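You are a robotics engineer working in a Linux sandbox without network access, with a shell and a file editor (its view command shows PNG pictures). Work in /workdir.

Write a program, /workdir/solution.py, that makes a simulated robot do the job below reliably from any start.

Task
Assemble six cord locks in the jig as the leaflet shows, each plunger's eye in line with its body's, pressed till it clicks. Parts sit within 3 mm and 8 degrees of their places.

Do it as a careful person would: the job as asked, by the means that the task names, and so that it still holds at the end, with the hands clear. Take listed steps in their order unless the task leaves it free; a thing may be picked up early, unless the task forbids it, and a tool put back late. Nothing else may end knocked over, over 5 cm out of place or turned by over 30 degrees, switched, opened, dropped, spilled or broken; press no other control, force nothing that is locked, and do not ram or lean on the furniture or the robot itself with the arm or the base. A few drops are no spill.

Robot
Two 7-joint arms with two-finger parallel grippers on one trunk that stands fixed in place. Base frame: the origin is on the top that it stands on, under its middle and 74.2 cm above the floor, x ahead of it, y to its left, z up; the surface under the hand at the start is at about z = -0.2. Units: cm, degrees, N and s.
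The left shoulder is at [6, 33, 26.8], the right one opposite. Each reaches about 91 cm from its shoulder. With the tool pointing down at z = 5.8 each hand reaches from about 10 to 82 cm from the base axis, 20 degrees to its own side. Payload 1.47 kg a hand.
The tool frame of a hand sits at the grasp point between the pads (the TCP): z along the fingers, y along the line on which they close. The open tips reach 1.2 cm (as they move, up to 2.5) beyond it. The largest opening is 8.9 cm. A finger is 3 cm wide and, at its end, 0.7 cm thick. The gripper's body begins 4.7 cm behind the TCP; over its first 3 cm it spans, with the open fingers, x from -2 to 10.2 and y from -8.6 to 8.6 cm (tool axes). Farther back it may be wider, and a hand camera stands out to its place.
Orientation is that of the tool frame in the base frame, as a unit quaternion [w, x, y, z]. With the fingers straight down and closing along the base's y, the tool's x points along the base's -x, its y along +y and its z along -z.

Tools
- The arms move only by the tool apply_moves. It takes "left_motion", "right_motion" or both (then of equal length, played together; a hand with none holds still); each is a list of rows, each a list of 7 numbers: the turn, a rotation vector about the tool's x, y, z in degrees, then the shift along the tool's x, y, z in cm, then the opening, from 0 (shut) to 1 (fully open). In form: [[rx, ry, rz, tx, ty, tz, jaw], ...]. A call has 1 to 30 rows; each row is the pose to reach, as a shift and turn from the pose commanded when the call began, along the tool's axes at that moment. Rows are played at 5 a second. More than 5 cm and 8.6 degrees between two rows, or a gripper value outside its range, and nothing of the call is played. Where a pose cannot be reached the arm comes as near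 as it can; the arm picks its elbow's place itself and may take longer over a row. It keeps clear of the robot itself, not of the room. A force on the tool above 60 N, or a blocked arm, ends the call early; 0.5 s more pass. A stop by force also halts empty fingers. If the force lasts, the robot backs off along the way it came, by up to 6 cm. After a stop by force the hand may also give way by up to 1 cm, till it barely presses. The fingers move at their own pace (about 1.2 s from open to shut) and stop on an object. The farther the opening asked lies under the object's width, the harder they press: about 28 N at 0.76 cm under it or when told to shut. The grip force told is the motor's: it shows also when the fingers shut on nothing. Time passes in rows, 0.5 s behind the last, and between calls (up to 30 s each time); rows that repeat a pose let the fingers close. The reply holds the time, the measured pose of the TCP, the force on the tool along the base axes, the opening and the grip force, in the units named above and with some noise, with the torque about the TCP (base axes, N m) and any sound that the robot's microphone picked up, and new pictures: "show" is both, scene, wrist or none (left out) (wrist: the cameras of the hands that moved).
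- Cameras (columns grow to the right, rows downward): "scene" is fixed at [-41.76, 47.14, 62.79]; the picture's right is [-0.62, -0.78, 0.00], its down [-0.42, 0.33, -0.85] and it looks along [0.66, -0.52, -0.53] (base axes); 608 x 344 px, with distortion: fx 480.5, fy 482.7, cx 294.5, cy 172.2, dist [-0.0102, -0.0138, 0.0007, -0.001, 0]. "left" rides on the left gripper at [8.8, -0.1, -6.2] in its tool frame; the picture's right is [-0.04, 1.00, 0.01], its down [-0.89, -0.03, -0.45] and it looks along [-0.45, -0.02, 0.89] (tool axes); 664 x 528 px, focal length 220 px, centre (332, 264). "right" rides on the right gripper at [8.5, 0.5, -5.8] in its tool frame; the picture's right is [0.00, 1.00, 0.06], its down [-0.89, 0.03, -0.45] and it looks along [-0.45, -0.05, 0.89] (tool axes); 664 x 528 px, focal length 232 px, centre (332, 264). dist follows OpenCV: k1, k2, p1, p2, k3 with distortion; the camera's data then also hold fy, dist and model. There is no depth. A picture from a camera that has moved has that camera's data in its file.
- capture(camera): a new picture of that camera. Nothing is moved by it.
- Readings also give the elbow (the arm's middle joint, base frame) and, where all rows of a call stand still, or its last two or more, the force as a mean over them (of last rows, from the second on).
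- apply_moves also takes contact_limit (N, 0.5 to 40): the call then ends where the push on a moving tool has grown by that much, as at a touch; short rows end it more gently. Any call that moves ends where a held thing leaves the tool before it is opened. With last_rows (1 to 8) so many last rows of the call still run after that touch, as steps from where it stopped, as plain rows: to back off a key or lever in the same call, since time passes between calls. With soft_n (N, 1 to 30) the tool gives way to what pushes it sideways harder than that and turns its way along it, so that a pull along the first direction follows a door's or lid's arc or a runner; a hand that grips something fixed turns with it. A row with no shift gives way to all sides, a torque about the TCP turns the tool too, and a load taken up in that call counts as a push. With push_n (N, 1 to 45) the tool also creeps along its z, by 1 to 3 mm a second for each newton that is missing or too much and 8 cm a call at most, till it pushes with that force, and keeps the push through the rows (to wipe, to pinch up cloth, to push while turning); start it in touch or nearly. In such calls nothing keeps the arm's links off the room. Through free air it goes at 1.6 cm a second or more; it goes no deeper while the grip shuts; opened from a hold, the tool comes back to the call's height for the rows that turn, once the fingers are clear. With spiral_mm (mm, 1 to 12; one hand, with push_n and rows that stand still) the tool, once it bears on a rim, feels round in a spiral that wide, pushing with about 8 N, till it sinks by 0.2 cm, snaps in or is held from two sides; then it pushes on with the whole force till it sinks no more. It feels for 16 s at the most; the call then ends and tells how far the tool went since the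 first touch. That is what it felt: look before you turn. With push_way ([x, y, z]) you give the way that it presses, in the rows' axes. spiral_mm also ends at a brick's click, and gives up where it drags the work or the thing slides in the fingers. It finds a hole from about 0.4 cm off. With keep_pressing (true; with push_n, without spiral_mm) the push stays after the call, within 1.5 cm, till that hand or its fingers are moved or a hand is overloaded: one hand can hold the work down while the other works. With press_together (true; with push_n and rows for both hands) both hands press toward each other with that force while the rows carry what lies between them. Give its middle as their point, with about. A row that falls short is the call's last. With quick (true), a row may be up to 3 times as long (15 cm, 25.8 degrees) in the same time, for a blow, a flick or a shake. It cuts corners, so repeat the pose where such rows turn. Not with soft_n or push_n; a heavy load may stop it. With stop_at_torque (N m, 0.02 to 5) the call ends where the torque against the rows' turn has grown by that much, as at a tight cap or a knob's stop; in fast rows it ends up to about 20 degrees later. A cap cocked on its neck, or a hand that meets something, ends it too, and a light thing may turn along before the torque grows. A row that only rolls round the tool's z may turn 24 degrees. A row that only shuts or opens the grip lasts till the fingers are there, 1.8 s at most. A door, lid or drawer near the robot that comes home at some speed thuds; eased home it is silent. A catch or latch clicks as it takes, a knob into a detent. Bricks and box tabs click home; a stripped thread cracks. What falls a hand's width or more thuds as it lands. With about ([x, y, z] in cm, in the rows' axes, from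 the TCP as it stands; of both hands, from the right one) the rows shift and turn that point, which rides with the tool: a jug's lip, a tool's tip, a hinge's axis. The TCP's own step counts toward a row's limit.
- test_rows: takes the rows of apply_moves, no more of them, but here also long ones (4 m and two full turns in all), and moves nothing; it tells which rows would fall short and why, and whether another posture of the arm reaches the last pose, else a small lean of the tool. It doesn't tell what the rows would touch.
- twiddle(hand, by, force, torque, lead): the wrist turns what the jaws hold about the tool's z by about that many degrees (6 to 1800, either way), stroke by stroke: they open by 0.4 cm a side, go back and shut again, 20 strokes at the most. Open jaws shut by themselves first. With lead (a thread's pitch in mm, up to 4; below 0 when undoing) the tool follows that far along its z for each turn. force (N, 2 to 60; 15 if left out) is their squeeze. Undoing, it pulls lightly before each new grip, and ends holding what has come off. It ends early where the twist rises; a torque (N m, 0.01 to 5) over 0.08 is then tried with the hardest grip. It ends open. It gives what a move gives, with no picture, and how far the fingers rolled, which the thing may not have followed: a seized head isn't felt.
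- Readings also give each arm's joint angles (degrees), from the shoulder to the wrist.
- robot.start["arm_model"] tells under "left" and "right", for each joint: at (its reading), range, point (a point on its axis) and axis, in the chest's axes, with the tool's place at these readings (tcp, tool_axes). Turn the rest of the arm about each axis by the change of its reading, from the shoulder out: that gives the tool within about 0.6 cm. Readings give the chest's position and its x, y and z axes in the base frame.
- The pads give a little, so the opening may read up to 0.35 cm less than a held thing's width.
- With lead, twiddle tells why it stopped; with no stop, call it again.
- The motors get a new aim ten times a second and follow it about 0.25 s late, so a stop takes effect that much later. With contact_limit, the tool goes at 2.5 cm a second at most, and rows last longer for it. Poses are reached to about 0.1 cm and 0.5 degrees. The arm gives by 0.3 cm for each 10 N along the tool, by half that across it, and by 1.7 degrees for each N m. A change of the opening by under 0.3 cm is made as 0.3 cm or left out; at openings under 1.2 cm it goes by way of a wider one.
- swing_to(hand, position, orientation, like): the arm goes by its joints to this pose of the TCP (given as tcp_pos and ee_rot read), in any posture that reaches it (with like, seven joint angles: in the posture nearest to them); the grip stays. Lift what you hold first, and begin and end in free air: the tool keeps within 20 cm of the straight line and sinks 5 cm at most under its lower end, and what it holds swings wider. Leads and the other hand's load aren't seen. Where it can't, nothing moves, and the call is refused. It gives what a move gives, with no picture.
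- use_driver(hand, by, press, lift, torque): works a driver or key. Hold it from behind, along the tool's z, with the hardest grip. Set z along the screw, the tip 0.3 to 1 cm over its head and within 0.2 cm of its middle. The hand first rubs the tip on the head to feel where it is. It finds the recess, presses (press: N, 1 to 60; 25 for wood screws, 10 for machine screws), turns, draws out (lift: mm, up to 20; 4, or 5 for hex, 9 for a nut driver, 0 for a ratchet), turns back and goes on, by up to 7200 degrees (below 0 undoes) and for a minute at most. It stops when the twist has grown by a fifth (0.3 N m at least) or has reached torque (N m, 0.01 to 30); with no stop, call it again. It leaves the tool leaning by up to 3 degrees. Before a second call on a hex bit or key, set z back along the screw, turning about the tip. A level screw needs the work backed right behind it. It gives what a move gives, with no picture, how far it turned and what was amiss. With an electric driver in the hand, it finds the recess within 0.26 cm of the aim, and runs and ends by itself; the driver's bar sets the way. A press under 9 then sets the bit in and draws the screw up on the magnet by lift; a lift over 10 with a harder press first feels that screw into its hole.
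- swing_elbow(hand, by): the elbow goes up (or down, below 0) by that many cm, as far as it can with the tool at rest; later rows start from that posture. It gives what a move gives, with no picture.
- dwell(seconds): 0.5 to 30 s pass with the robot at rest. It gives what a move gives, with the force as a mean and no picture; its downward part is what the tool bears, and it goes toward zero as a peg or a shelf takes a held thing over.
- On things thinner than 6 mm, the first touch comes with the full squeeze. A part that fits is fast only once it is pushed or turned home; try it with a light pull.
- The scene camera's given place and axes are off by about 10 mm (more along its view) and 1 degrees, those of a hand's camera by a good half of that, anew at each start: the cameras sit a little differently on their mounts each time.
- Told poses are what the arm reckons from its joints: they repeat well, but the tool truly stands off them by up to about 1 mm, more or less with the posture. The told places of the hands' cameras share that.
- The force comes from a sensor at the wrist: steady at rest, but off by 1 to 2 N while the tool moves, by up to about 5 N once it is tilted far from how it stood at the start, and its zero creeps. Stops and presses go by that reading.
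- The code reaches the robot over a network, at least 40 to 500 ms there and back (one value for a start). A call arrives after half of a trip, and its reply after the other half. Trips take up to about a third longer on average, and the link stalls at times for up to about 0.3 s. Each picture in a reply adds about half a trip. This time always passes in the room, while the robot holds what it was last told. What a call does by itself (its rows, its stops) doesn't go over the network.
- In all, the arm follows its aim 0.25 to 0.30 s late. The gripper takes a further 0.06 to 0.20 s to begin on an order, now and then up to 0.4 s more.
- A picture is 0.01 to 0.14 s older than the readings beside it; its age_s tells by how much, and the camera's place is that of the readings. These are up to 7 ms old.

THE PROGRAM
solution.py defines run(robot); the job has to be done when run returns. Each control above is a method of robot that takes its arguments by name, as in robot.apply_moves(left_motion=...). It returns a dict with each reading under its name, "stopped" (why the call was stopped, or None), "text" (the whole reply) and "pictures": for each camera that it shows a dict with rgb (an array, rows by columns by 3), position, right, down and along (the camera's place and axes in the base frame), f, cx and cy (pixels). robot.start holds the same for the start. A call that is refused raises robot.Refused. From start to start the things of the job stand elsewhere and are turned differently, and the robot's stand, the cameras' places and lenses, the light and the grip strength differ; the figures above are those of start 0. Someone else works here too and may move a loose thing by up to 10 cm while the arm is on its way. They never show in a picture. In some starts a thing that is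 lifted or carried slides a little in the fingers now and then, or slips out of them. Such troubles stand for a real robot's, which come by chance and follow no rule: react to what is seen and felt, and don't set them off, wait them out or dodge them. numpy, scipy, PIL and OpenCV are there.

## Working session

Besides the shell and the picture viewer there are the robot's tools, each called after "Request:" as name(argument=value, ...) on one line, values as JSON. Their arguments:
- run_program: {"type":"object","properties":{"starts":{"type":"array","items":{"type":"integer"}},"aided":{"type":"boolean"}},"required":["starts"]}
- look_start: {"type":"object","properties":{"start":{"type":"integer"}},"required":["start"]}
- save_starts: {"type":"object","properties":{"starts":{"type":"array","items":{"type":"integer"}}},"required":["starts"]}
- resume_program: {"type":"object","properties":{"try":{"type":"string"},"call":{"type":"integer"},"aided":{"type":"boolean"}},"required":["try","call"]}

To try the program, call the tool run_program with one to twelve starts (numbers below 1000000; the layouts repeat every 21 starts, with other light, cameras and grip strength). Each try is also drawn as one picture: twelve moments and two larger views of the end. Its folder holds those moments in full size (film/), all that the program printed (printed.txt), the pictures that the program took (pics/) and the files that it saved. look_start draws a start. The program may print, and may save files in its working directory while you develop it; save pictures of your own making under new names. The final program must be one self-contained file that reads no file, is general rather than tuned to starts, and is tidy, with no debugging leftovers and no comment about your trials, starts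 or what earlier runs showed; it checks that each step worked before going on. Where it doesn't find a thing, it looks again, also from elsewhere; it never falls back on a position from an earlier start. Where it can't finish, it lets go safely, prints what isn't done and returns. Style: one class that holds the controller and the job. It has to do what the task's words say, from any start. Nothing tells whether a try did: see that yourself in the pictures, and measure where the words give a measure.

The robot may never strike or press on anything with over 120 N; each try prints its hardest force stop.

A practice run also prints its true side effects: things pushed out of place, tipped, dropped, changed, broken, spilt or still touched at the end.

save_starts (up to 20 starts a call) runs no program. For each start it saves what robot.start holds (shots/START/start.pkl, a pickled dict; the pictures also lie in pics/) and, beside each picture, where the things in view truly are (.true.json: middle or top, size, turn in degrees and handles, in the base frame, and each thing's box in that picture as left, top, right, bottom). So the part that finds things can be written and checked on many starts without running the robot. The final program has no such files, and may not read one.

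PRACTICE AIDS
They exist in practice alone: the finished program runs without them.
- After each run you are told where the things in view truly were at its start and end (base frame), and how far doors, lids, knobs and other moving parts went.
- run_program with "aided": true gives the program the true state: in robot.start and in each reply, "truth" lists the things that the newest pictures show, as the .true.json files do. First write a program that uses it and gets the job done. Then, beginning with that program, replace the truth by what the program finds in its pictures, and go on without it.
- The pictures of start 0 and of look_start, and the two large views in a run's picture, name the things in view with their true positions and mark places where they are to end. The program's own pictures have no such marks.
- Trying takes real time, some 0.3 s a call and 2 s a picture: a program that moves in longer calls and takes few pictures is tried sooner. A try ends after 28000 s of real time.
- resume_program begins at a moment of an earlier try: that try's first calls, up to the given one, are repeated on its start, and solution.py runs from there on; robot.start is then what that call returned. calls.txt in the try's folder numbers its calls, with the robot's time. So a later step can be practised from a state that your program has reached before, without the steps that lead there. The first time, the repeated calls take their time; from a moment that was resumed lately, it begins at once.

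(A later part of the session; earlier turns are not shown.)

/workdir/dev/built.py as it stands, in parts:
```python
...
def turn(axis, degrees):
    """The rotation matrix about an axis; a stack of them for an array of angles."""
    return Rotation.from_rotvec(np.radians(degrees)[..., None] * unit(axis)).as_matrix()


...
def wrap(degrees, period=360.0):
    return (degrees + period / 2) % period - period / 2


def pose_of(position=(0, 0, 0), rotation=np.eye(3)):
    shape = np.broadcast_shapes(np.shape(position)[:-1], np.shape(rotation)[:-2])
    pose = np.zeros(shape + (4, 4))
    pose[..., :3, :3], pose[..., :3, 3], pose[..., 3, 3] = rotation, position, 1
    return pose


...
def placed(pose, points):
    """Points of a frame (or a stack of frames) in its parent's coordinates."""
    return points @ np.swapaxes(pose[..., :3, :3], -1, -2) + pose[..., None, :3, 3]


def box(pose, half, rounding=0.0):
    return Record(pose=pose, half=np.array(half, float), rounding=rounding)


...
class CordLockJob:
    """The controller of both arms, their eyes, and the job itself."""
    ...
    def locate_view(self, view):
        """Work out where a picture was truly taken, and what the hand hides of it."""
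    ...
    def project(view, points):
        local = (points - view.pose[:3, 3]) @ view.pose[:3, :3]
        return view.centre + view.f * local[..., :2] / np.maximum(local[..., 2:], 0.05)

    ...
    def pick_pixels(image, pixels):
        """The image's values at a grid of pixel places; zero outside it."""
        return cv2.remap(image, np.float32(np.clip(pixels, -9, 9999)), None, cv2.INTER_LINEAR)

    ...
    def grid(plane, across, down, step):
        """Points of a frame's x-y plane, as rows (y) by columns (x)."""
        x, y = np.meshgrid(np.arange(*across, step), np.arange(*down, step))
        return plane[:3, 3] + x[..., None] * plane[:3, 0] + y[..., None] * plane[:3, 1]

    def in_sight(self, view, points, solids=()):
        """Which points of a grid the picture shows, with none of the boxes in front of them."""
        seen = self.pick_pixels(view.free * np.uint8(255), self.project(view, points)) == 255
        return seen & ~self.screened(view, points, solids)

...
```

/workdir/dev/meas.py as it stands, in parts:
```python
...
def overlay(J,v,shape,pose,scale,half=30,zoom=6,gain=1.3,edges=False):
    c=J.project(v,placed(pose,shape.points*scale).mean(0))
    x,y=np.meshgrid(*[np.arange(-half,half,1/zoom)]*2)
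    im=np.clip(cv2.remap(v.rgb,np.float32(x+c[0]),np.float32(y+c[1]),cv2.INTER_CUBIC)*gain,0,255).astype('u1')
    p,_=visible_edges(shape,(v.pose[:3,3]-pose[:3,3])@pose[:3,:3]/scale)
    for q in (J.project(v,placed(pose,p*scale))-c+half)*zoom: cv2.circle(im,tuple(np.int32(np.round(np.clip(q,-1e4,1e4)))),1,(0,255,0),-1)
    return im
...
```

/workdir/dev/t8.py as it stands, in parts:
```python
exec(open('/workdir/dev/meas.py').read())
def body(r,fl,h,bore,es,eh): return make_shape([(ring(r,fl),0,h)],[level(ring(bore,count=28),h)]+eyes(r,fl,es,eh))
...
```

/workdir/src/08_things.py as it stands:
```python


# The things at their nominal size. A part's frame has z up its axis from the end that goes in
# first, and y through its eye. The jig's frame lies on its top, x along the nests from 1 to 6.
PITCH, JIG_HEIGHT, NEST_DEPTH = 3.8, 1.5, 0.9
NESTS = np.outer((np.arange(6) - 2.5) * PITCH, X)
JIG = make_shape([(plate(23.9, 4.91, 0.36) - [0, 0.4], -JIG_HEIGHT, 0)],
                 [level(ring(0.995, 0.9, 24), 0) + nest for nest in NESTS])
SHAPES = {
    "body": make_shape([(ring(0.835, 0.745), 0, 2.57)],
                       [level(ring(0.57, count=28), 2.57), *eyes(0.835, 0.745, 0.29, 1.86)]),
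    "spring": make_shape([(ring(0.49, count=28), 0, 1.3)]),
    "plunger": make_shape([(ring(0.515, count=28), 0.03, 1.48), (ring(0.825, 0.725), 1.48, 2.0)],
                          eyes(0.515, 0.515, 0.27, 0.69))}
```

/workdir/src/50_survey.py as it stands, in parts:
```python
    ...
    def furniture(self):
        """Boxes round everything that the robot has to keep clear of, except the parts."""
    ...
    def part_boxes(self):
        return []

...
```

```bash
cd /workdir && cat src/50_survey.py dev/e7.py dev/harness.py dev/common.py dev/meas.py
```

```text
    # ---------------------------------------------------------- the workplace

    def furniture(self):
        """Boxes round everything that the robot has to keep clear of, except the parts."""
        solids = [box(pose_of([0, 0, self.table - 50]), [300, 300, 50])]
        if self.jig:
            solids += [box(self.jig.pose @ pose_of(np.multiply(middle, self.scale)),
                           np.multiply(half, self.scale))
                       for middle, half in (([0, -0.4, -1], [12, 2.5, 1]),
                                            ([0, -0.4, -1.5], [13.8, 1.2, 0.6]))]
        if self.leaflet:
            solids += [box(self.leaflet.pose @ pose_of([0, 12, -10]), [100, 17, 10]),
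                       box(self.leaflet.pose @ pose_of(rotation=turn(X, -60)) @ pose_of([0, 28, 0]),
                           [100, 10, 150])]
        return solids + self.racks

    def part_boxes(self):
        return []

    def vantages(self, point, height, arms=None, lean=0, facing=None):
        """Ways to look at a point from above, with the cost of each."""
        options, solids = [], self.furniture()[1:] + self.trunk
        offsets = [0 * X] + [turn(Z, way) @ X * height * share
                             for share in (0.4, 0.9) for way in range(0, 360, 45)]
        for arm, yaw, offset in itertools.product(arms or self.arms.values(), range(0, 360, 30), offsets):
            rotation = turn(Z, yaw) @ turn(Y, lean) @ POINTING_DOWN
            pose = pose_of(point + offset + height * Z - rotation @ arm.mount[:3, 3], rotation)
            view = Record(pose=pose @ arm.mount, centre=0, f=1)
            across, down = self.project(view, point)
            if (abs(across) > 1 or not -0.8 < down < 0.15 or self.screened(view, point, solids)
                    or self.hand_gap(arm, pose, arm.gap, solids) < 2.5):
                continue
            way = (np.linalg.norm(pose[:3, 3] - arm.aim[:3, 3]) / 40
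                   + np.linalg.norm(turn_vector(rotation.T @ arm.aim[:3, :3])) / 150)
            askew = 0 if facing is None else abs(wrap(yaw - facing)) / 20
            options.append(Record(arm=arm, poses=[pose],
                                  cost=way + askew + 3 * np.linalg.norm(offset) / height))
        return options

    def look_at(self, point, height, **how):
        """A picture of a point from about that height above it, or None."""
        for option in itertools.islice(self.easiest(self.vantages(point, height, **how)), 4):
            if self.travel(option.arm, option.poses[0]):
                return self.look(option.arm)
        return None

    def keep(self, view):
        if view:
            self.views.append(view)

    def overlay(self, views, images, points, solids=()):
        """The mean of what the pictures show at the points of a grid, and how many show each."""
        total, count = 0, 0
        for view, image in zip(views, images):
            seen = self.in_sight(view, points, solids)
            total = total + (self.pick_pixels(image, self.project(view, points)).T * np.float32(seen).T).T
            count = count + seen
        return (total.T / np.maximum(count, 1).T).T.astype(np.float32), count

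    def find_jig(self):
        """Look for a grey bar on the wood, and make sure of it by the edges of its nests."""
        greys = [np.log((view.rgb[..., 2] + np.float32(10)) / (view.rgb[..., 0] + np.float32(10)))
                 for view in self.views]
        guesses, step, middle = [], 0.3, np.array([32, -5, 0])
        for height in (0, 1, 2, 3):
            points = self.grid(pose_of(middle + height * Z), (-48, 48.1), (-48, 48.1), step)
            grey = self.overlay(self.views, greys, points)[0]
            for yaw in range(-180, 0, 3):
                turned = cv2.warpAffine(grey, cv2.getRotationMatrix2D((160, 160), yaw, 1), None)
                along, across = cv2.blur(turned, (25, 4)), cv2.blur(turned, (6, 15))
                score = np.min([np.roll(along, (5 * side, by), (0, 1)) - np.roll(along, (12 * side, by), (0, 1))
                                for side in (1, -1) for by in (-25, 0, 25)]
                               + [np.roll(across, 33 * side, 1) - np.roll(across, 50 * side, 1)
                                  for side in (1, -1)], axis=0)
                score = cv2.blur(score, (11, 3))
                row, column = np.unravel_index(score.argmax(), score.shape)
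                place = middle + turn(Z, yaw) @ [(column - 160) * step, (row - 160) * step, height]
                guesses.append((score.max(), yaw, place))
        fits = [self.fit(JIG, pose_of(place, turn(Z, yaw + half)) @ pose_of(0.4 * Y), 1.0, self.views,
                         (2, 2, 2, 0, 0, 10, 0.1), (10, 7, 5, 3, 2, 2))
                for _, yaw, place in sorted(guesses, key=lambda guess: -guess[0])[:4] for half in (0, 180)]
        return max(fits, key=lambda fit: fit[2])

    def set_jig(self, pose, scale, quality):
        if quality > 0.45 and 0.8 < scale < 1.25:
            self.jig, self.scale = Record(pose=pose), scale
            self.table = pose[2, 3] - JIG_HEIGHT * scale

    def find_leaflet(self, landmarks):
        """The leaning plane behind the jig on which most landmarks lie.

        Its frame stands on the table, with x to the reader's right and y up the sheet.
        """
        local = (landmarks - self.jig.pose[:3, 3]) @ self.jig.pose[:3, :3]
        marks = landmarks[(local[:, 2] > 1) & (local[:, 2] < 24) & (np.hypot(*local.T[:2]) < 50)]
        best = (0, None, None)
        for yaw in np.arange(-170, -10, 0.5):
            rotation = turn(Z, yaw) @ turn(X, 60)
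            depths = np.sort(marks @ rotation[:, 2])
            counts = np.searchsorted(depths, depths + 0.3) - np.arange(len(depths))
            if counts.max(initial=0) > best[0]:
                best = counts.max(), rotation, depths[counts.argmax()] + 0.15
        count, rotation, depth = best
        if count >= 20:
            on = np.median(marks[np.abs(marks @ rotation[:, 2] - depth) < 0.3] @ rotation, axis=0)
            middle = rotation @ on
            foot = middle - rotation[:, 1] * (middle[2] - self.table) / rotation[2, 1]
            self.leaflet = Record(pose=pose_of(foot, rotation))
        return count

    def take_bearings(self):
        """Look the bench over from high up, till the jig and the leaflet are found."""
        self.views = [self.make_view(arm, self.robot.start["pictures"][hand])
                      for hand, arm in self.arms.items()]
        middle = np.mean([arm.aim[1, 3] for arm in self.arms.values()])
        for aside in (0, 18, -18):
            for arm, side in zip(self.arms.values(), (1, -1)):
                for ahead, out, facing in ((31, 10, 0), (30, -4, 60), (30, 2, 150)):
                    self.keep(self.look_at(np.array([ahead, middle + side * (out + aside), 0]), 28,
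                                           arms=[arm], facing=side * facing))
            landmarks = self.calibrate()
            self.set_jig(*self.find_jig())
            if self.jig:
                self.find_leaflet(landmarks)
            if self.leaflet:
                return True
        return False

    def scan_bench(self):
        """Take close pictures of the leaflet, the jig and the bench round it, and calibrate on them."""
        jig, sheet = self.jig.pose, self.leaflet.pose
        ahead = angle_about(Z, X, sheet[:3, 1])
        spots = placed(jig, np.array([(x, y * (-1) ** i, 0) for i, x in enumerate(range(-27, 40, 13))
                                      for y in (-15, 0, 15)]))
        divide = np.clip(np.median(spots[:, 1]), -20, 20)
        for arm, side in zip(reversed(self.arms.values()), (-1, 1)):
            for x, y, height, lean, facing in ((12, 5, 17, 0, 0), (4, 9, 14, -30, 0), (0, 8, 19, 0, 90),
                                               (8, 6, 20, 25, 170)):
                self.keep(self.look_at(placed(sheet, np.array([[x, y, 1]]))[0], height, arms=[arm],
                                       lean=lean, facing=ahead + side * facing))
            for height, lean, facing in ((17, 25, 90), (14, -20, 60), (17, 25, 0)):
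                self.keep(self.look_at(jig[:3, 3] + Z, height, arms=[arm], lean=lean,
                                       facing=ahead + side * facing))
            for spot in spots[side * (spots[:, 1] - divide) > 0][::-side]:
                self.keep(self.look_at(spot + 0.5 * Z, 21, arms=[arm]))
        landmarks = self.calibrate()
        self.set_jig(*self.fit(JIG, jig, self.scale, self.nearest_views(jig[:3, 3] + Z, 12),
                               (1, 1, 1, 0, 0, 5, 0.1), (8, 5, 3, 2, 2)))
        self.find_leaflet(landmarks)
        return landmarks

    def nearest_views(self, point, count, views=None):
        """The pictures that show a point and its surroundings best."""
        around = point + np.array([[[0, 0, 0], [1, 1, 0], [1, -1, 0], [-1, 1, 0], [-1, -1, 0]]])
        solids = self.furniture()[1:] + self.trunk
        showing = [view for view in views or self.views
                   if self.in_sight(view, around).all() and not self.screened(view, point, solids)]
        return sorted(showing, key=lambda view: np.linalg.norm(view.pose[:3, 3] - point))[:count]
import pickle
def run(robot):
    class E(CordLockJob):
        def look(s,a):
            v=super().look(a); v.truth=s.reply.get('truth'); v.other=s.joints(s.other(a)); return v
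        def look_at(s,p,h,**k):
            t=s.reply['time_s']; v=super().look_at(p,h,**k)
            log.append((k['arms'][0].hand,np.round(p),v and np.round(v.pose[:3,3]),round(s.reply['time_s']-t,1))); return v
    log=[]; J=E(robot); L=None
    try:
        if J.take_bearings(): L=J.scan_bench()
    finally:
        for v in J.views: v.free=v.looks=None
        J.robot=Record(start=robot.start); pickle.dump((J.__dict__,L,log),open('J.pkl','wb'))
        print(len(J.views),sum(l[2] is None for l in log),J.jig and np.round(J.jig.pose[:3,3],2),J.scale,J.table)
exec(open('/workdir/dev/common.py').read())
_src=''.join(open(f).read() for f in sorted(glob.glob('/workdir/src/*.py')))
open('/workdir/dev/built.py','w').write(_src)
sys.path.insert(0,'/workdir/dev')
from built import *
def old_views(J,V):
    out=[]
    for v in V:
        h=v['hand']; q=np.roll(Rotation.from_matrix(v['tool'][:3,:3]).as_quat(),1)
        J.reply=dict(J.reply); J.reply.update({h+'_tcp_pos':v['tool'][:3,3],h+'_ee_rot':q,h+'_joint angles':v['q'],h+'_finger_gap':v.get('gap',8.89)})
        w=J.make_view(J.arms[h],v['pic']); w.truth=v.get('truth'); w.tag=v.get('tag'); out.append(w)
    return out
import sys,pickle,time,glob,os
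exec(open('/workdir/src/00_head.py').read()); exec(open('/workdir/src/05_util.py').read())
np.set_printoptions(precision=3,suppress=True,linewidth=170)
def told(p): return pose_of(p['position'],Rotation.from_matrix(np.transpose([p['right'],p['down'],p['along']])).as_matrix())
def proj(C,f,P):
    d=(P-C[:3,3])@C[:3,:3]; return d[...,:2]/np.maximum(d[...,2:],1e-3)*f+[332,264]
def ortho(img,C,f,plane,half,res):
    a,b=np.meshgrid(np.arange(-half[0],half[0],res),np.arange(-half[1],half[1],res))
    uv=proj(C,f,plane[:3,3]+a[...,None]*plane[:3,0]+b[...,None]*plane[:3,1]).astype('f4')
    return cv2.remap(img,uv[...,0]-.5,uv[...,1]-.5,cv2.INTER_CUBIC),uv
def grid(ims,cols,name='a'):
    ims=[i if i.ndim==3 else np.dstack([i]*3) for i in ims]
    H=max(i.shape[0] for i in ims); W=max(i.shape[1] for i in ims)
    ims=[cv2.copyMakeBorder(np.clip(i,0,255).astype('u1'),0,H-i.shape[0]+2,0,W-i.shape[1]+2,0) for i in ims]
    while len(ims)%cols: ims.append(np.zeros_like(ims[0]))
    cv2.imwrite(f'/workdir/pics/{name}.png',np.vstack([np.hstack(ims[i:i+cols]) for i in range(0,len(ims),cols)])[:,:,::-1])
exec(open('/workdir/dev/harness.py').read())
def overlay(J,v,shape,pose,scale,half=30,zoom=6,gain=1.3,edges=False):
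    c=J.project(v,placed(pose,shape.points*scale).mean(0))
    x,y=np.meshgrid(*[np.arange(-half,half,1/zoom)]*2)
    im=np.clip(cv2.remap(v.rgb,np.float32(x+c[0]),np.float32(y+c[1]),cv2.INTER_CUBIC)*gain,0,255).astype('u1')
    p,_=visible_edges(shape,(v.pose[:3,3]-pose[:3,3])@pose[:3,:3]/scale)
    for q in (J.project(v,placed(pose,p*scale))-c+half)*zoom: cv2.circle(im,tuple(np.int32(np.round(np.clip(q,-1e4,1e4)))),1,(0,255,0),-1)
    return im
def free_fit(J,maker,params,poses,viewsets,scale=1.,iters=(3,2,2,1.5,1.5),spread=(1,1,0,0,0,10,0),name=''):
    """alternate pose fits and shape-parameter fits"""
    params=np.array(params,float)
    for reach in iters:
        sh=maker(*params)
        poses=[J.fit(sh,p,scale,vs,spread,(reach,))[0] for p,vs in zip(poses,viewsets)]
        A=[];b=[];w=[]
        shs=[maker(*(params+d)) for d in 1e-3*np.eye(len(params))]
        for p,vs in zip(poses,viewsets):
            for v in vs:
                e=J.find_edges(v,sh,p,scale,reach)
                if not len(e.points): continue
                eye=(v.pose[:3,3]-p[:3,3])@p[:3,:3]/scale
                f=lambda P: np.sum((J.project(v,placed(p,P*scale))-e.pixels)*e.normals,1)
                m=f(e.points); cols=[]
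                for s2 in shs:
                    P2,_=visible_edges(s2,eye); d=np.linalg.norm(e.points[:,None]-P2,axis=2); k=d.argmin(1)
                    cols.append(np.where(d.min(1)<0.01,(f(P2[k])-m)*1e3,0))
                A.append(np.transpose(cols)); b.append(m); w.append(e.contrast)
        A=np.concatenate(A);b=np.concatenate(b);w=np.concatenate(w)
        for _ in range(4):
            ww=np.sqrt(w/(0.25+b**2)); st=np.linalg.lstsq(np.r_[A*ww[:,None],np.eye(len(params))*5],np.r_[b*ww,0*params],rcond=None)[0]; params-=st; b=b-A@st
    print(name,params,'med',np.median(np.abs(b)))
    return params,poses
```

```bash
cd /workdir && cat dev/exp0.py; cat dev/kept.py; ls dev runs; ls runs/021_start0 | head -20; du -sh runs
```

```text
    def furniture(self):
        return [box(pose_of([0,0,self.table-50]),[300,300,50]), box(pose_of([54,0,12],turn(Y,35)),[2,100,16])]
    def part_boxes(self): return []
import pickle
np.set_printoptions(precision=3,suppress=True,linewidth=170)
class Exp(CordLockJob):
    def __init__(s,robot):
        for h in HANDS:
            if h not in robot.start.setdefault('pictures',{}): robot.start['pictures'][h]=robot.capture(camera=h)['pictures'][h]
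        sw=robot.swing_to
        def swing_to(**k):
            try: return sw(**k)
            except robot.Refused as e: print('REFUSED',e,k); raise
        robot.swing_to=swing_to
        super().__init__(robot)
    def setup(s):
        for h,e in {'left': [-0.316, 0.7699, -1.5721, 0.3033, -0.4068, 0.1883, -0.0747, 0.0263, 0.0055, -0.0569, 0.0412, -0.0123], 'right': [-0.2437, -0.8096, -0.0853, 0.2993, 0.0566, 0.0247, 0.0459, -0.0329, -0.0273, 0.0112, -0.023, -0.0023]}.items():
            a=s.arms[h]; a.errors=np.array(e); a.mount=a.mount@small_pose(a.errors[:6])
        s.table=-.204; s.scale=.9824; s.jig=Record(pose=pose_of([24.238,12.04,1.269],turn(Z,-85.124))); s.kept=[]
    def nest(s,i): return s.jig.pose@pose_of([(i-2.5)*3.8*s.scale,0,0])
    def err(s,a,goal):
        t=s.tool_pose(a); return np.r_[t[:3,3]-goal[:3,3],turn_vector(t[:3,:3]@goal[:3,:3].T)]
    def trim(s,a,goal,n=2,say=False):
        for _ in range(n):
            if say: print('  err',s.err(a,goal))
            s.slide(a,goal@np.linalg.inv(s.tool_pose(a))@a.aim,1.5)
        if say: print('  err',s.err(a,goal))
    def say(s,a,tag):
        r=s.reply; print(tag,'t',r['time_s'],s.tool_pose(a)[:3,3],'aimz',round(a.aim[2,3],2),'F',r[a.hand+'_ft_force'],'gap',r[a.hand+'_finger_gap'],r[a.hand+'_grasp_force'],(r['stopped'] or '')[:60],{k:v for k,v in r.items() if k not in s.robot.start and k not in('stopped','text') and 'allow' not in k and 'mean' not in k and 'stopped' not in k})
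    def snap(s,a,tag):
        v=s.look(a); v.tag=tag; v.truth=s.reply.get('truth'); s.kept.append(v); return v
    def near(s,p,r=1.5):
        for t in s.reply.get('truth',[]):
            if np.linalg.norm(np.array(t['centre'][:2])-p[:2])<r: print('   T',t['name'][-7:],t['centre'],t['yaw'],t['tilt'],t['foot_top_z'])
    def save(s): pickle.dump(s.kept,open('kept.pkl','wb'))
exec(open('/workdir/dev/harness.py').read())
def crops(run,half=70,zoom=3,cols=4,tags=None,gain=1.3):
    K=pickle.load(open(f'/workdir/runs/{run}/kept.pkl','rb')); ims=[]
    for v in K:
        if tags and v.tag not in tags: continue
        c=CordLockJob.project(v,placed(v.pose@np.linalg.inv(v.arm.mount),np.array([[0,0,3.]]))[0])
        x,y=np.meshgrid(*[np.arange(half,-half,-1/zoom)]*2)
        im=np.clip(cv2.remap(v.rgb,np.float32(x+c[0]),np.float32(y+c[1]),cv2.INTER_CUBIC)*gain,0,255).astype('u1')
        cv2.putText(im,v.tag,(3,14),0,.5,(0,255,0)); ims.append(im)
    grid(ims,cols); return K
if __name__=='__main__' and len(sys.argv)>1: crops(sys.argv[1],*map(eval,sys.argv[2:]))
dev:
J0.pkl
J9.pkl
base0.py
built.py
cal_0_left.npy
cal_0_right.npy
cal_9_left.npy
cal_9_right.npy
common.py
e1.py
e2.py
e3.py
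e4.py
e5.py
e6.py
e7.py
exp0.py
harness.py
kept.py
kin0.py
layouts.py
m.py
meas.py
mont.py
stub1.py
t1.py
t10.py
t11.py
t2.py
t3.py
t4.py
t5.py
t6.py
t7.py
t8.py
t9.py
tmp_mod.py

runs:
002_start1
004_start0
005_start0
006_start15
006_start9
007_start0
007_start9
008_start0
009_start0
010_start0
011_start0
012_start0
013_start0
014_start0
015_start0
016_start0
017_start0
018_start0
019_start0
020_start16
020_start4
021_start0
021_start1
021_start10
021_start2
021_start3
021_start5
021_start6
021_start7
021_start8
021_start9
022_start11
022_start12
022_start13
022_start14
022_start15
022_start17
022_start18
022_start19
022_start20
J.pkl
calls.txt
film
film.png
pics
printed.txt
solution.py
1.8G	runs
```

View /workdir/start0/pics/000_scene.png

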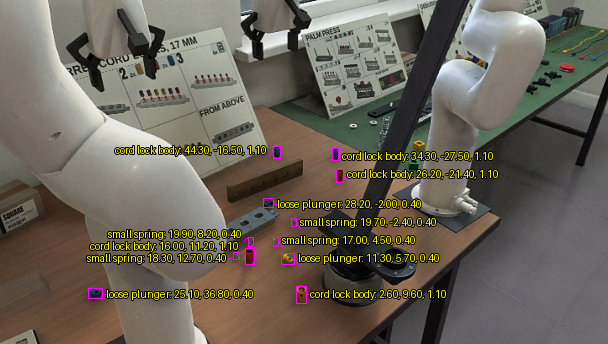

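```bash
cd /workdir && cat > dev/data.py <<'EOF'
exec(open('/workdir/dev/meas.py').read())
def load(s,path=None):
    path=path or sorted(glob.glob(f'/workdir/runs/02[012]_start{s}/J.pkl'))[-1]
    d,L,log=pickle.load(open(path,'rb'))
    J=CordLockJob.__new__(CordLockJob); J.__dict__=d
    for v in J.views: J.locate_view(v)
    T={}
    for v in J.views:
        for t in getattr(v,'truth',None) or []:
            T[(t['name'],tuple(np.round(t['centre'],0)))]=t
    for t in J.robot.start.get('truth',[]): T.setdefault((t['name'],tuple(np.round(t['centre'],0))),t)
    out=[]
    for t in T.values():
        if not any(u['name']==t['name'] and np.linalg.norm(np.subtract(u['centre'],t['centre']))<0.4 for u in out): out.append(t)
    J.truth=out
    return J,L
EOF
cat > dev/t12.py <<'EOF'
exec(open('/workdir/dev/data.py').read())
from collections import Counter
ims=[]
for s in range(21):
    J,L=load(s)
    c=Counter(t['name'] for t in J.truth)
    print(s,round(J.scale,3),{k[-7:]:c[k] for k in ('cord lock body','small spring','loose plunger','spring rack','plunger rack')})
    if s==0: print(c)
    P=J.grid(J.leaflet.pose@pose_of(rotation=turn(X,180)),(-28,28),(-26,1),0.08)
    sol=J.furniture()[1:3]+J.trunk
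    vs=[v for v in J.views if J.in_sight(v,P[::20,::20],sol).mean()>0.4]
    vs=sorted(vs,key=lambda v:np.linalg.norm(v.pose[:3,3]-placed(J.leaflet.pose,np.array([[8,8,0]]))[0]))[:6]
    im,cnt=J.overlay(vs,[v.rgb.astype('f4') for v in vs],P,sol)
    ims.append(im)
grid(ims[:9],3,'a'); grid(ims[9:],3,'b')
EOF
python3 dev/t12.py
```

```text
0 0.982 {'ck body': 6, ' spring': 6, 'plunger': 6, 'ng rack': 0, 'er rack': 0}
Counter({'cord lock body': 6, 'small spring': 6, 'loose plunger': 6})
1 1.022 {'ck body': 6, ' spring': 6, 'plunger': 6, 'ng rack': 1, 'er rack': 1}
2 0.974 {'ck body': 6, ' spring': 6, 'plunger': 6, 'ng rack': 1, 'er rack': 0}
3 0.973 {'ck body': 6, ' spring': 6, 'plunger': 6, 'ng rack': 0, 'er rack': 0}
4 0.945 {'ck body': 6, ' spring': 6, 'plunger': 6, 'ng rack': 0, 'er rack': 1}
5 1.026 {'ck body': 6, ' spring': 6, 'plunger': 5, 'ng rack': 0, 'er rack': 0}
6 1.038 {'ck body': 6, ' spring': 6, 'plunger': 5, 'ng rack': 0, 'er rack': 0}
7 0.953 {'ck body': 6, ' spring': 6, 'plunger': 6, 'ng rack': 1, 'er rack': 0}
8 1.067 {'ck body': 6, ' spring': 6, 'plunger': 6, 'ng rack': 0, 'er rack': 0}
9 1.081 {'ck body': 6, ' spring': 6, 'plunger': 5, 'ng rack': 0, 'er rack': 0}
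10 1.044 {'ck body': 6, ' spring': 6, 'plunger': 6, 'ng rack': 1, 'er rack': 0}
11 0.98 {'ck body': 6, ' spring': 6, 'plunger': 6, 'ng rack': 0, 'er rack': 0}
12 1.006 {'ck body': 6, ' spring': 6, 'plunger': 6, 'ng rack': 1, 'er rack': 1}
13 1.051 {'ck body': 6, ' spring': 6, 'plunger': 6, 'ng rack': 0, 'er rack': 0}
14 1.004 {'ck body': 6, ' spring': 6, 'plunger': 6, 'ng rack': 0, 'er rack': 0}
15 0.929 {'ck body': 6, ' spring': 6, 'plunger': 6, 'ng rack': 0, 'er rack': 0}
16 0.985 {'ck body': 6, ' spring': 6, 'plunger': 6, 'ng rack': 1, 'er rack': 1}
17 1.039 {'ck body': 6, ' spring': 6, 'plunger': 6, 'ng rack': 0, 'er rack': 1}
18 0.954 {'ck body': 6, ' spring': 6, 'plunger': 6, 'ng rack': 1, 'er rack': 1}
19 1.072 {'ck body': 6, ' spring': 6, 'plunger': 5, 'ng rack': 0, 'er rack': 0}
20 0.926 {'ck body': 6, ' spring': 6, 'plunger': 6, 'ng rack': 0, 'er rack': 0}
```

View /workdir/pics/a.png

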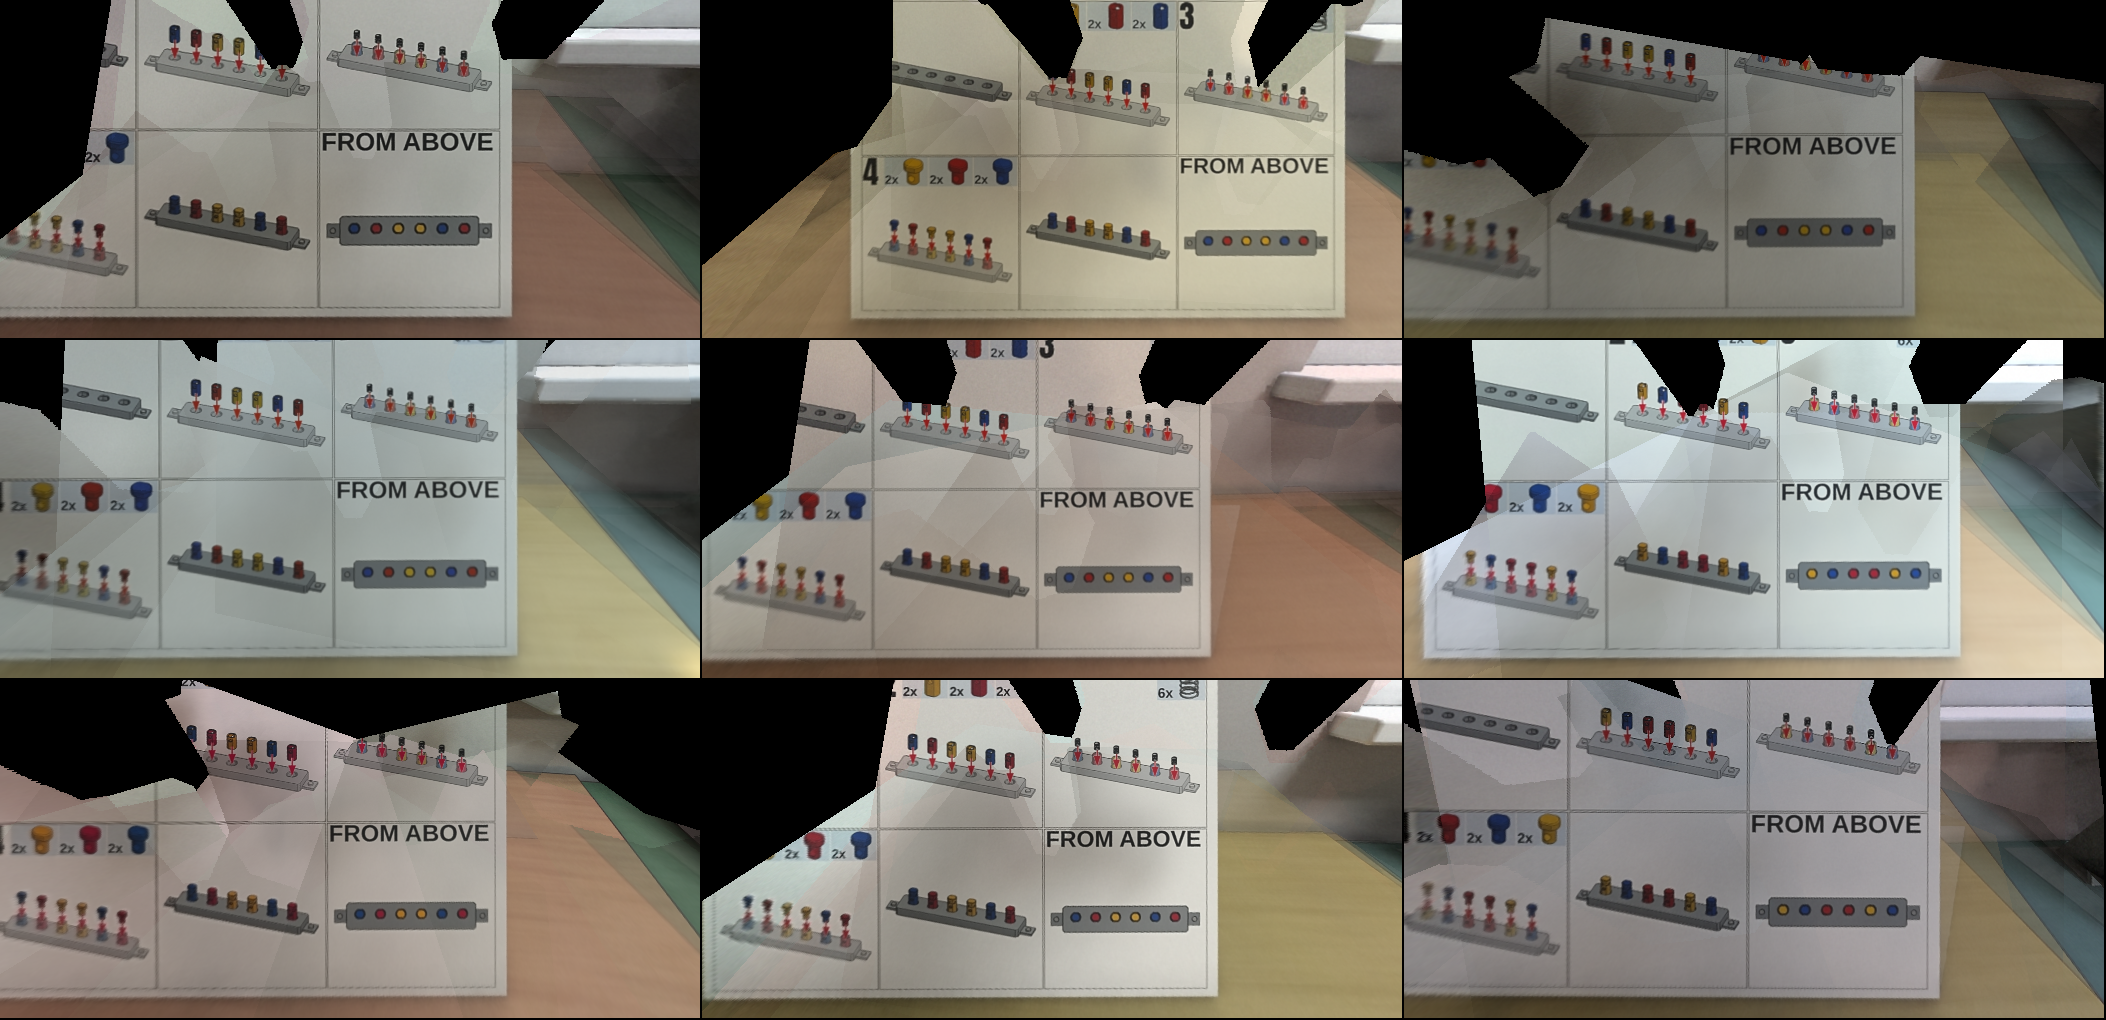

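```bash
cd /workdir && python3 -c "
import cv2
a=cv2.imread('pics/b.png'); cv2.imwrite('pics/b.png',cv2.resize(a,None,fx=.75,fy=.75,interpolation=cv2.INTER_AREA))"
```

```text
(no output)
```

View /workdir/pics/b.png

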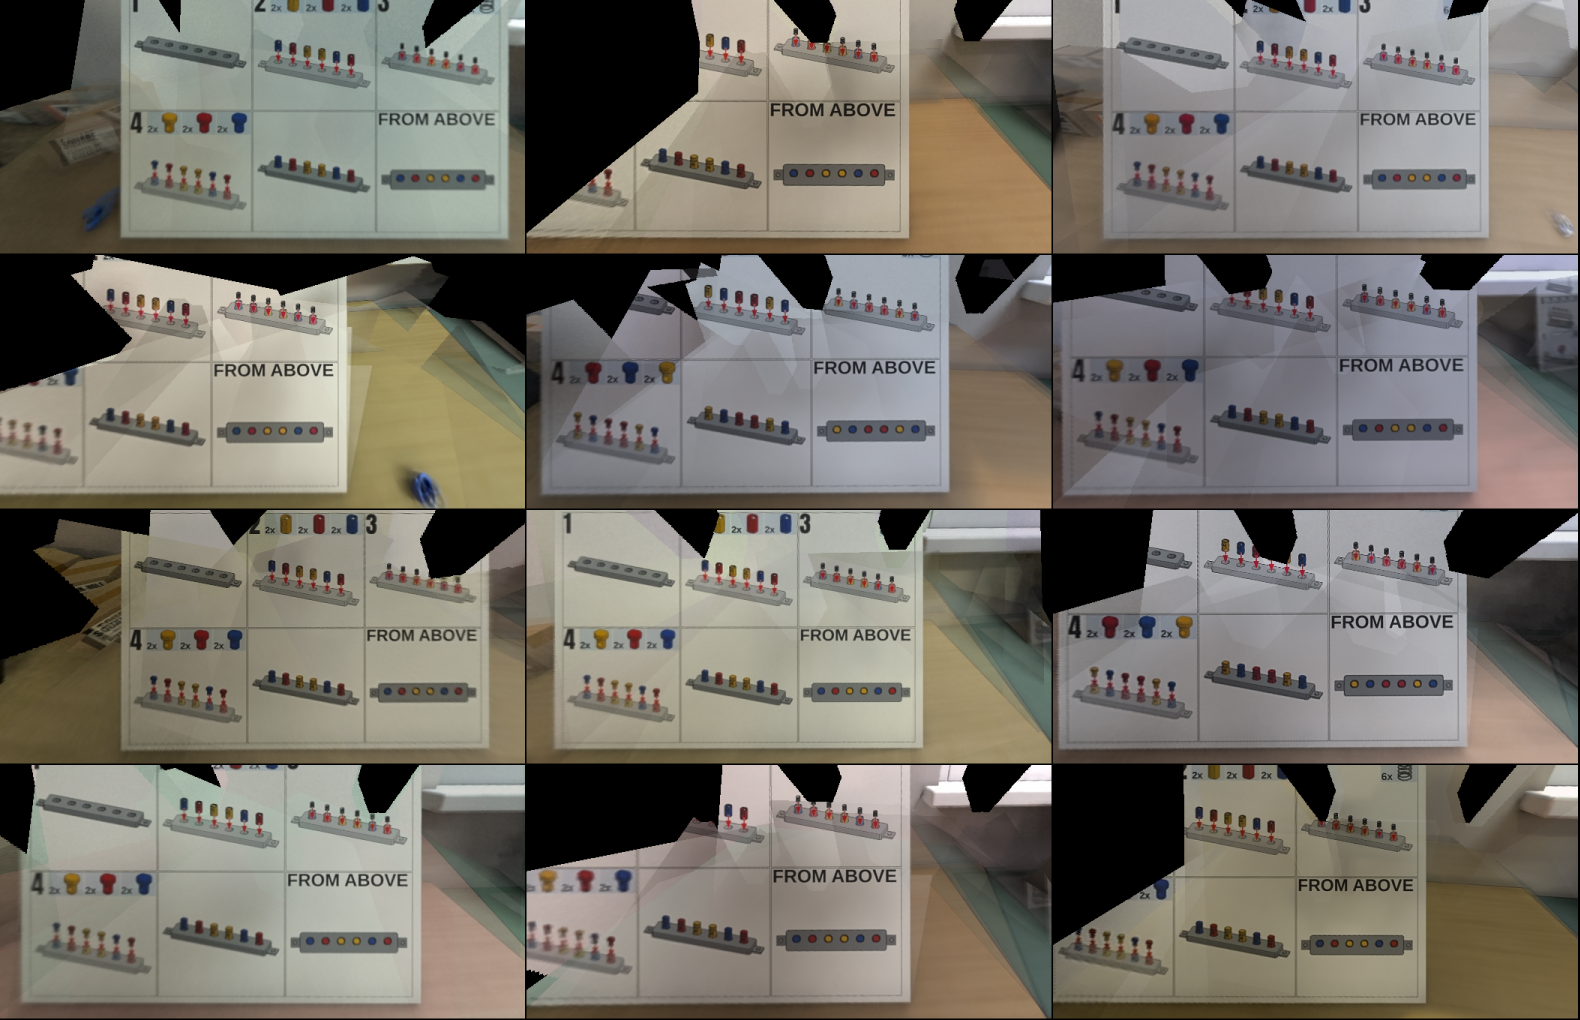

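```bash
cd /workdir && cat > src/52_leaflet.py <<'EOF'

    def read_leaflet(self):
        """The colours of the six dots in the view from above, from left to right, or None."""
        step, left = 0.08, -32
        points = self.grid(self.leaflet.pose, (left, -left), (1, 28), step)
        coarse, solids = points[:150:10, 200:600:10], self.jig_boxes() + self.trunk
        views = [view for view in self.views if self.in_sight(view, coarse, solids).mean() > 0.4]
        views = sorted(views, key=lambda view: np.linalg.norm(view.pose[:3, 3] - points[70, 520]))[:8]
        whites = [np.median(self.pick_pixels(view.rgb, self.project(view, coarse))
                            [self.in_sight(view, coarse, solids)], axis=0) for view in views]
        sheet = self.overlay(views, [np.float32(view.rgb / white) for view, white in zip(views, whites)],
                             points, solids)[0]
        sheet = cv2.GaussianBlur(sheet, None, 1.5)
        vivid = np.ptp(sheet, axis=2)
        best = (0, None, None, None)
        for pitch in np.arange(14, 28, 0.2):
            beside = [np.roll(vivid, side * round(pitch / 2), axis) for side in (1, -1) for axis in (0, 1)]
            dots, offsets = vivid - np.max(beside, axis=0), np.int32(np.round((np.arange(6) - 2.5) * pitch))
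            six = np.array([np.roll(dots, -offset, 1) for offset in offsets])
            score = six.min(0) + 0.3 * six.mean(0)
            row, column = np.unravel_index(score.argmax(), score.shape)
            if score[row, column] > best[0]:
                best = score[row, column], pitch * step, row, column + offsets
        score, pitch, row, columns = best
        if score < 0.08:
            return None
        self.leaflet = Record(pose=self.leaflet.pose @ pose_of((left + columns.mean() * step - 8.2 * pitch) * X),
                              width=26 * pitch, height=16.5 * pitch)
        self.dbg = score, sheet[row, columns]
        return [colour_name(rgb) for rgb in sheet[row, columns]]
EOF
python3 - <<'EOF'
import re
p='/workdir/src/50_survey.py'; s=open(p).read()
old=s[s.index('    def furniture(self):'):s.index('    def part_boxes(self):')]
new='''    def jig_boxes(self):
        return [box(self.jig.pose @ pose_of(np.multiply(middle, self.scale)), np.multiply(half, self.scale))
                for middle, half in (([0, -0.4, -1], [12, 2.5, 1]), ([0, -0.4, -1.5], [13.8, 1.2, 0.6]))]

    def furniture(self):
        """Boxes round everything that the robot has to keep clear of, except the parts."""
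        solids = [box(pose_of([0, 0, self.table - 50]), [300, 300, 50])]
        if self.jig:
            solids += self.jig_boxes()
        if self.leaflet:
            sheet = self.leaflet
            wall = sheet.pose @ pose_of(rotation=turn(X, -60)) @ pose_of(28 * Y)
            solids += [box(sheet.pose @ pose_of(-10 * Z), [sheet.width / 2, sheet.height, 10]),
                       box(wall, [100, 10, 150])]
        return solids + self.racks

'''
s=s.replace(old,new).replace("Record(pose=pose_of(foot, rotation))","Record(pose=pose_of(foot, rotation), width=90, height=30)")
open(p,'w').write(s)
p='/workdir/src/08_things.py'; s=open(p).read()
s+='''HUES = {"red": 355, "yellow": 45, "blue": 220}


def colour_name(rgb):
    hue = cv2.cvtColor(np.float32([[rgb]]), cv2.COLOR_RGB2HSV)[0, 0, 0]
    return min(HUES, key=lambda name: abs(wrap(hue - HUES[name])))

'''
open(p,'w').write(s)
EOF
sed -i 's/^    for v in J.views: J.locate_view(v)$/    for v in J.views: J.locate_view(v)\n    J.leaflet.width=90; J.leaflet.height=30/' dev/data.py
cat > dev/t13.py <<'EOF'
exec(open('/workdir/dev/data.py').read())
for s in range(21):
    J,L=load(s); t=time.time(); o=J.read_leaflet()
    print(s,''.join(c[0] for c in o),round(J.dbg[0],2),np.round(cv2.cvtColor(np.float32([J.dbg[1]]),cv2.COLOR_RGB2HSV)[0,:,0]),round(J.leaflet.width,1),(np.linalg.inv(J.jig.pose)@J.leaflet.pose)[:2,3],round(time.time()-t,1))
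EOF
python3 dev/t13.py
```

```text
0 bryybr 0.42 [224. 357.  43.  43. 224. 357.] 45.8 [ 8.107 20.573] 0.8
1 bryybr 0.54 [226.   1.  44.  44. 226. 360.] 39.9 [10.228 23.049] 0.8
2 bryybr 0.53 [228.   5.  45.  46. 229.   3.] 44.9 [ 8.766 21.72 ] 0.7
3 bryybr 0.45 [229.   7.  46.  46. 229.   6.] 44.1 [ 9.87  20.175] 0.8
4 bryybr 0.52 [226. 359.  43.  44. 225. 358.] 41.2 [-0.154 23.536] 0.8
5 ybrryb 0.59 [ 40. 221. 351. 351.  41. 221.] 43.3 [12.911 21.995] 0.7
6 bryybr 0.5 [218. 344.  40.  40. 219. 344.] 43.3 [ 7.025 20.993] 0.8
7 bryybr 0.44 [221. 351.  41.  41. 221. 350.] 41.6 [-0.668 21.841] 0.8
8 ybrryb 0.5 [ 42. 223. 356. 356.  43. 223.] 45.8 [11.914 21.024] 0.8
9 bryybr 0.51 [223. 354.  40.  40. 224. 354.] 41.6 [ 8.413 19.749] 0.8
10 bryybr 0.51 [226.   2.  45.  45. 226.   1.] 44.9 [ 5.351 20.35 ] 0.8
11 bryybr 0.57 [220. 347.  38.  39. 220. 347.] 41.6 [ 0.032 21.574] 0.8
12 bryybr 0.45 [220. 346.  38.  38. 220. 345.] 42.4 [-0.613 21.596] 0.8
13 ybrryb 0.5 [ 41. 224. 356. 356.  42. 224.] 44.1 [ 1.186 21.038] 0.8
14 bryybr 0.47 [222. 353.  40.  40. 222. 352.] 44.1 [ 8.575 19.853] 0.8
15 bryybr 0.4 [223. 356.  42.  42. 223. 356.] 39.1 [ 2.658 22.591] 0.8
16 bryybr 0.52 [226. 359.  44.  44. 226. 359.] 39.9 [13.708 21.503] 0.8
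17 ybrryb 0.56 [ 39. 221. 351. 351.  40. 221.] 44.1 [13.63  21.214] 0.8
18 bryybr 0.56 [225. 358.  43.  43. 225. 358.] 43.3 [ 9.347 22.099] 0.8
19 bryybr 0.51 [225. 359.  43.  43. 225. 357.] 44.1 [12.152 21.544] 0.8
20 bryybr 0.5 [228.   6.  46.  46. 228.   5.] 41.6 [ 3.305 21.037] 0.8
```

```bash
cd /workdir && cat > dev/t14.py <<'EOF'
exec(open('/workdir/dev/data.py').read())
ims=[]
for s in map(int,sys.argv[1:]):
    J,L=load(s); J.read_leaflet()
    plane=J.jig.pose@pose_of([0,0,-1.5*J.scale+0.4],turn(X,180))
    st=0.12
    P=J.grid(plane,(-58,58),(-34,32),st)
    sol=J.furniture()[1:]+J.trunk
    tot=0;W=0
    for v in J.views:
        w=J.in_sight(v,P,sol[2:])*(20/np.linalg.norm(P-v.pose[:3,3],axis=2))**6
        tot=tot+J.pick_pixels(v.rgb,J.project(v,P))*w[...,None]; W=W+w
    im=np.clip(1.3*tot/np.maximum(W,1e-9)[...,None],0,255).astype('u1')
    for t in J.truth:
        q=(placed(np.linalg.inv(plane),np.array([t['centre']]))[0,:2]-[-58,-34])/st
        if t['name'] in('cord lock body','small spring','loose plunger'): cv2.circle(im,tuple(np.int32(q)),16,(0,255,0),1)
    ims.append(im)
grid(ims,2)
EOF
python3 dev/t14.py 2 9 14 20
```

```text
(no output)
```

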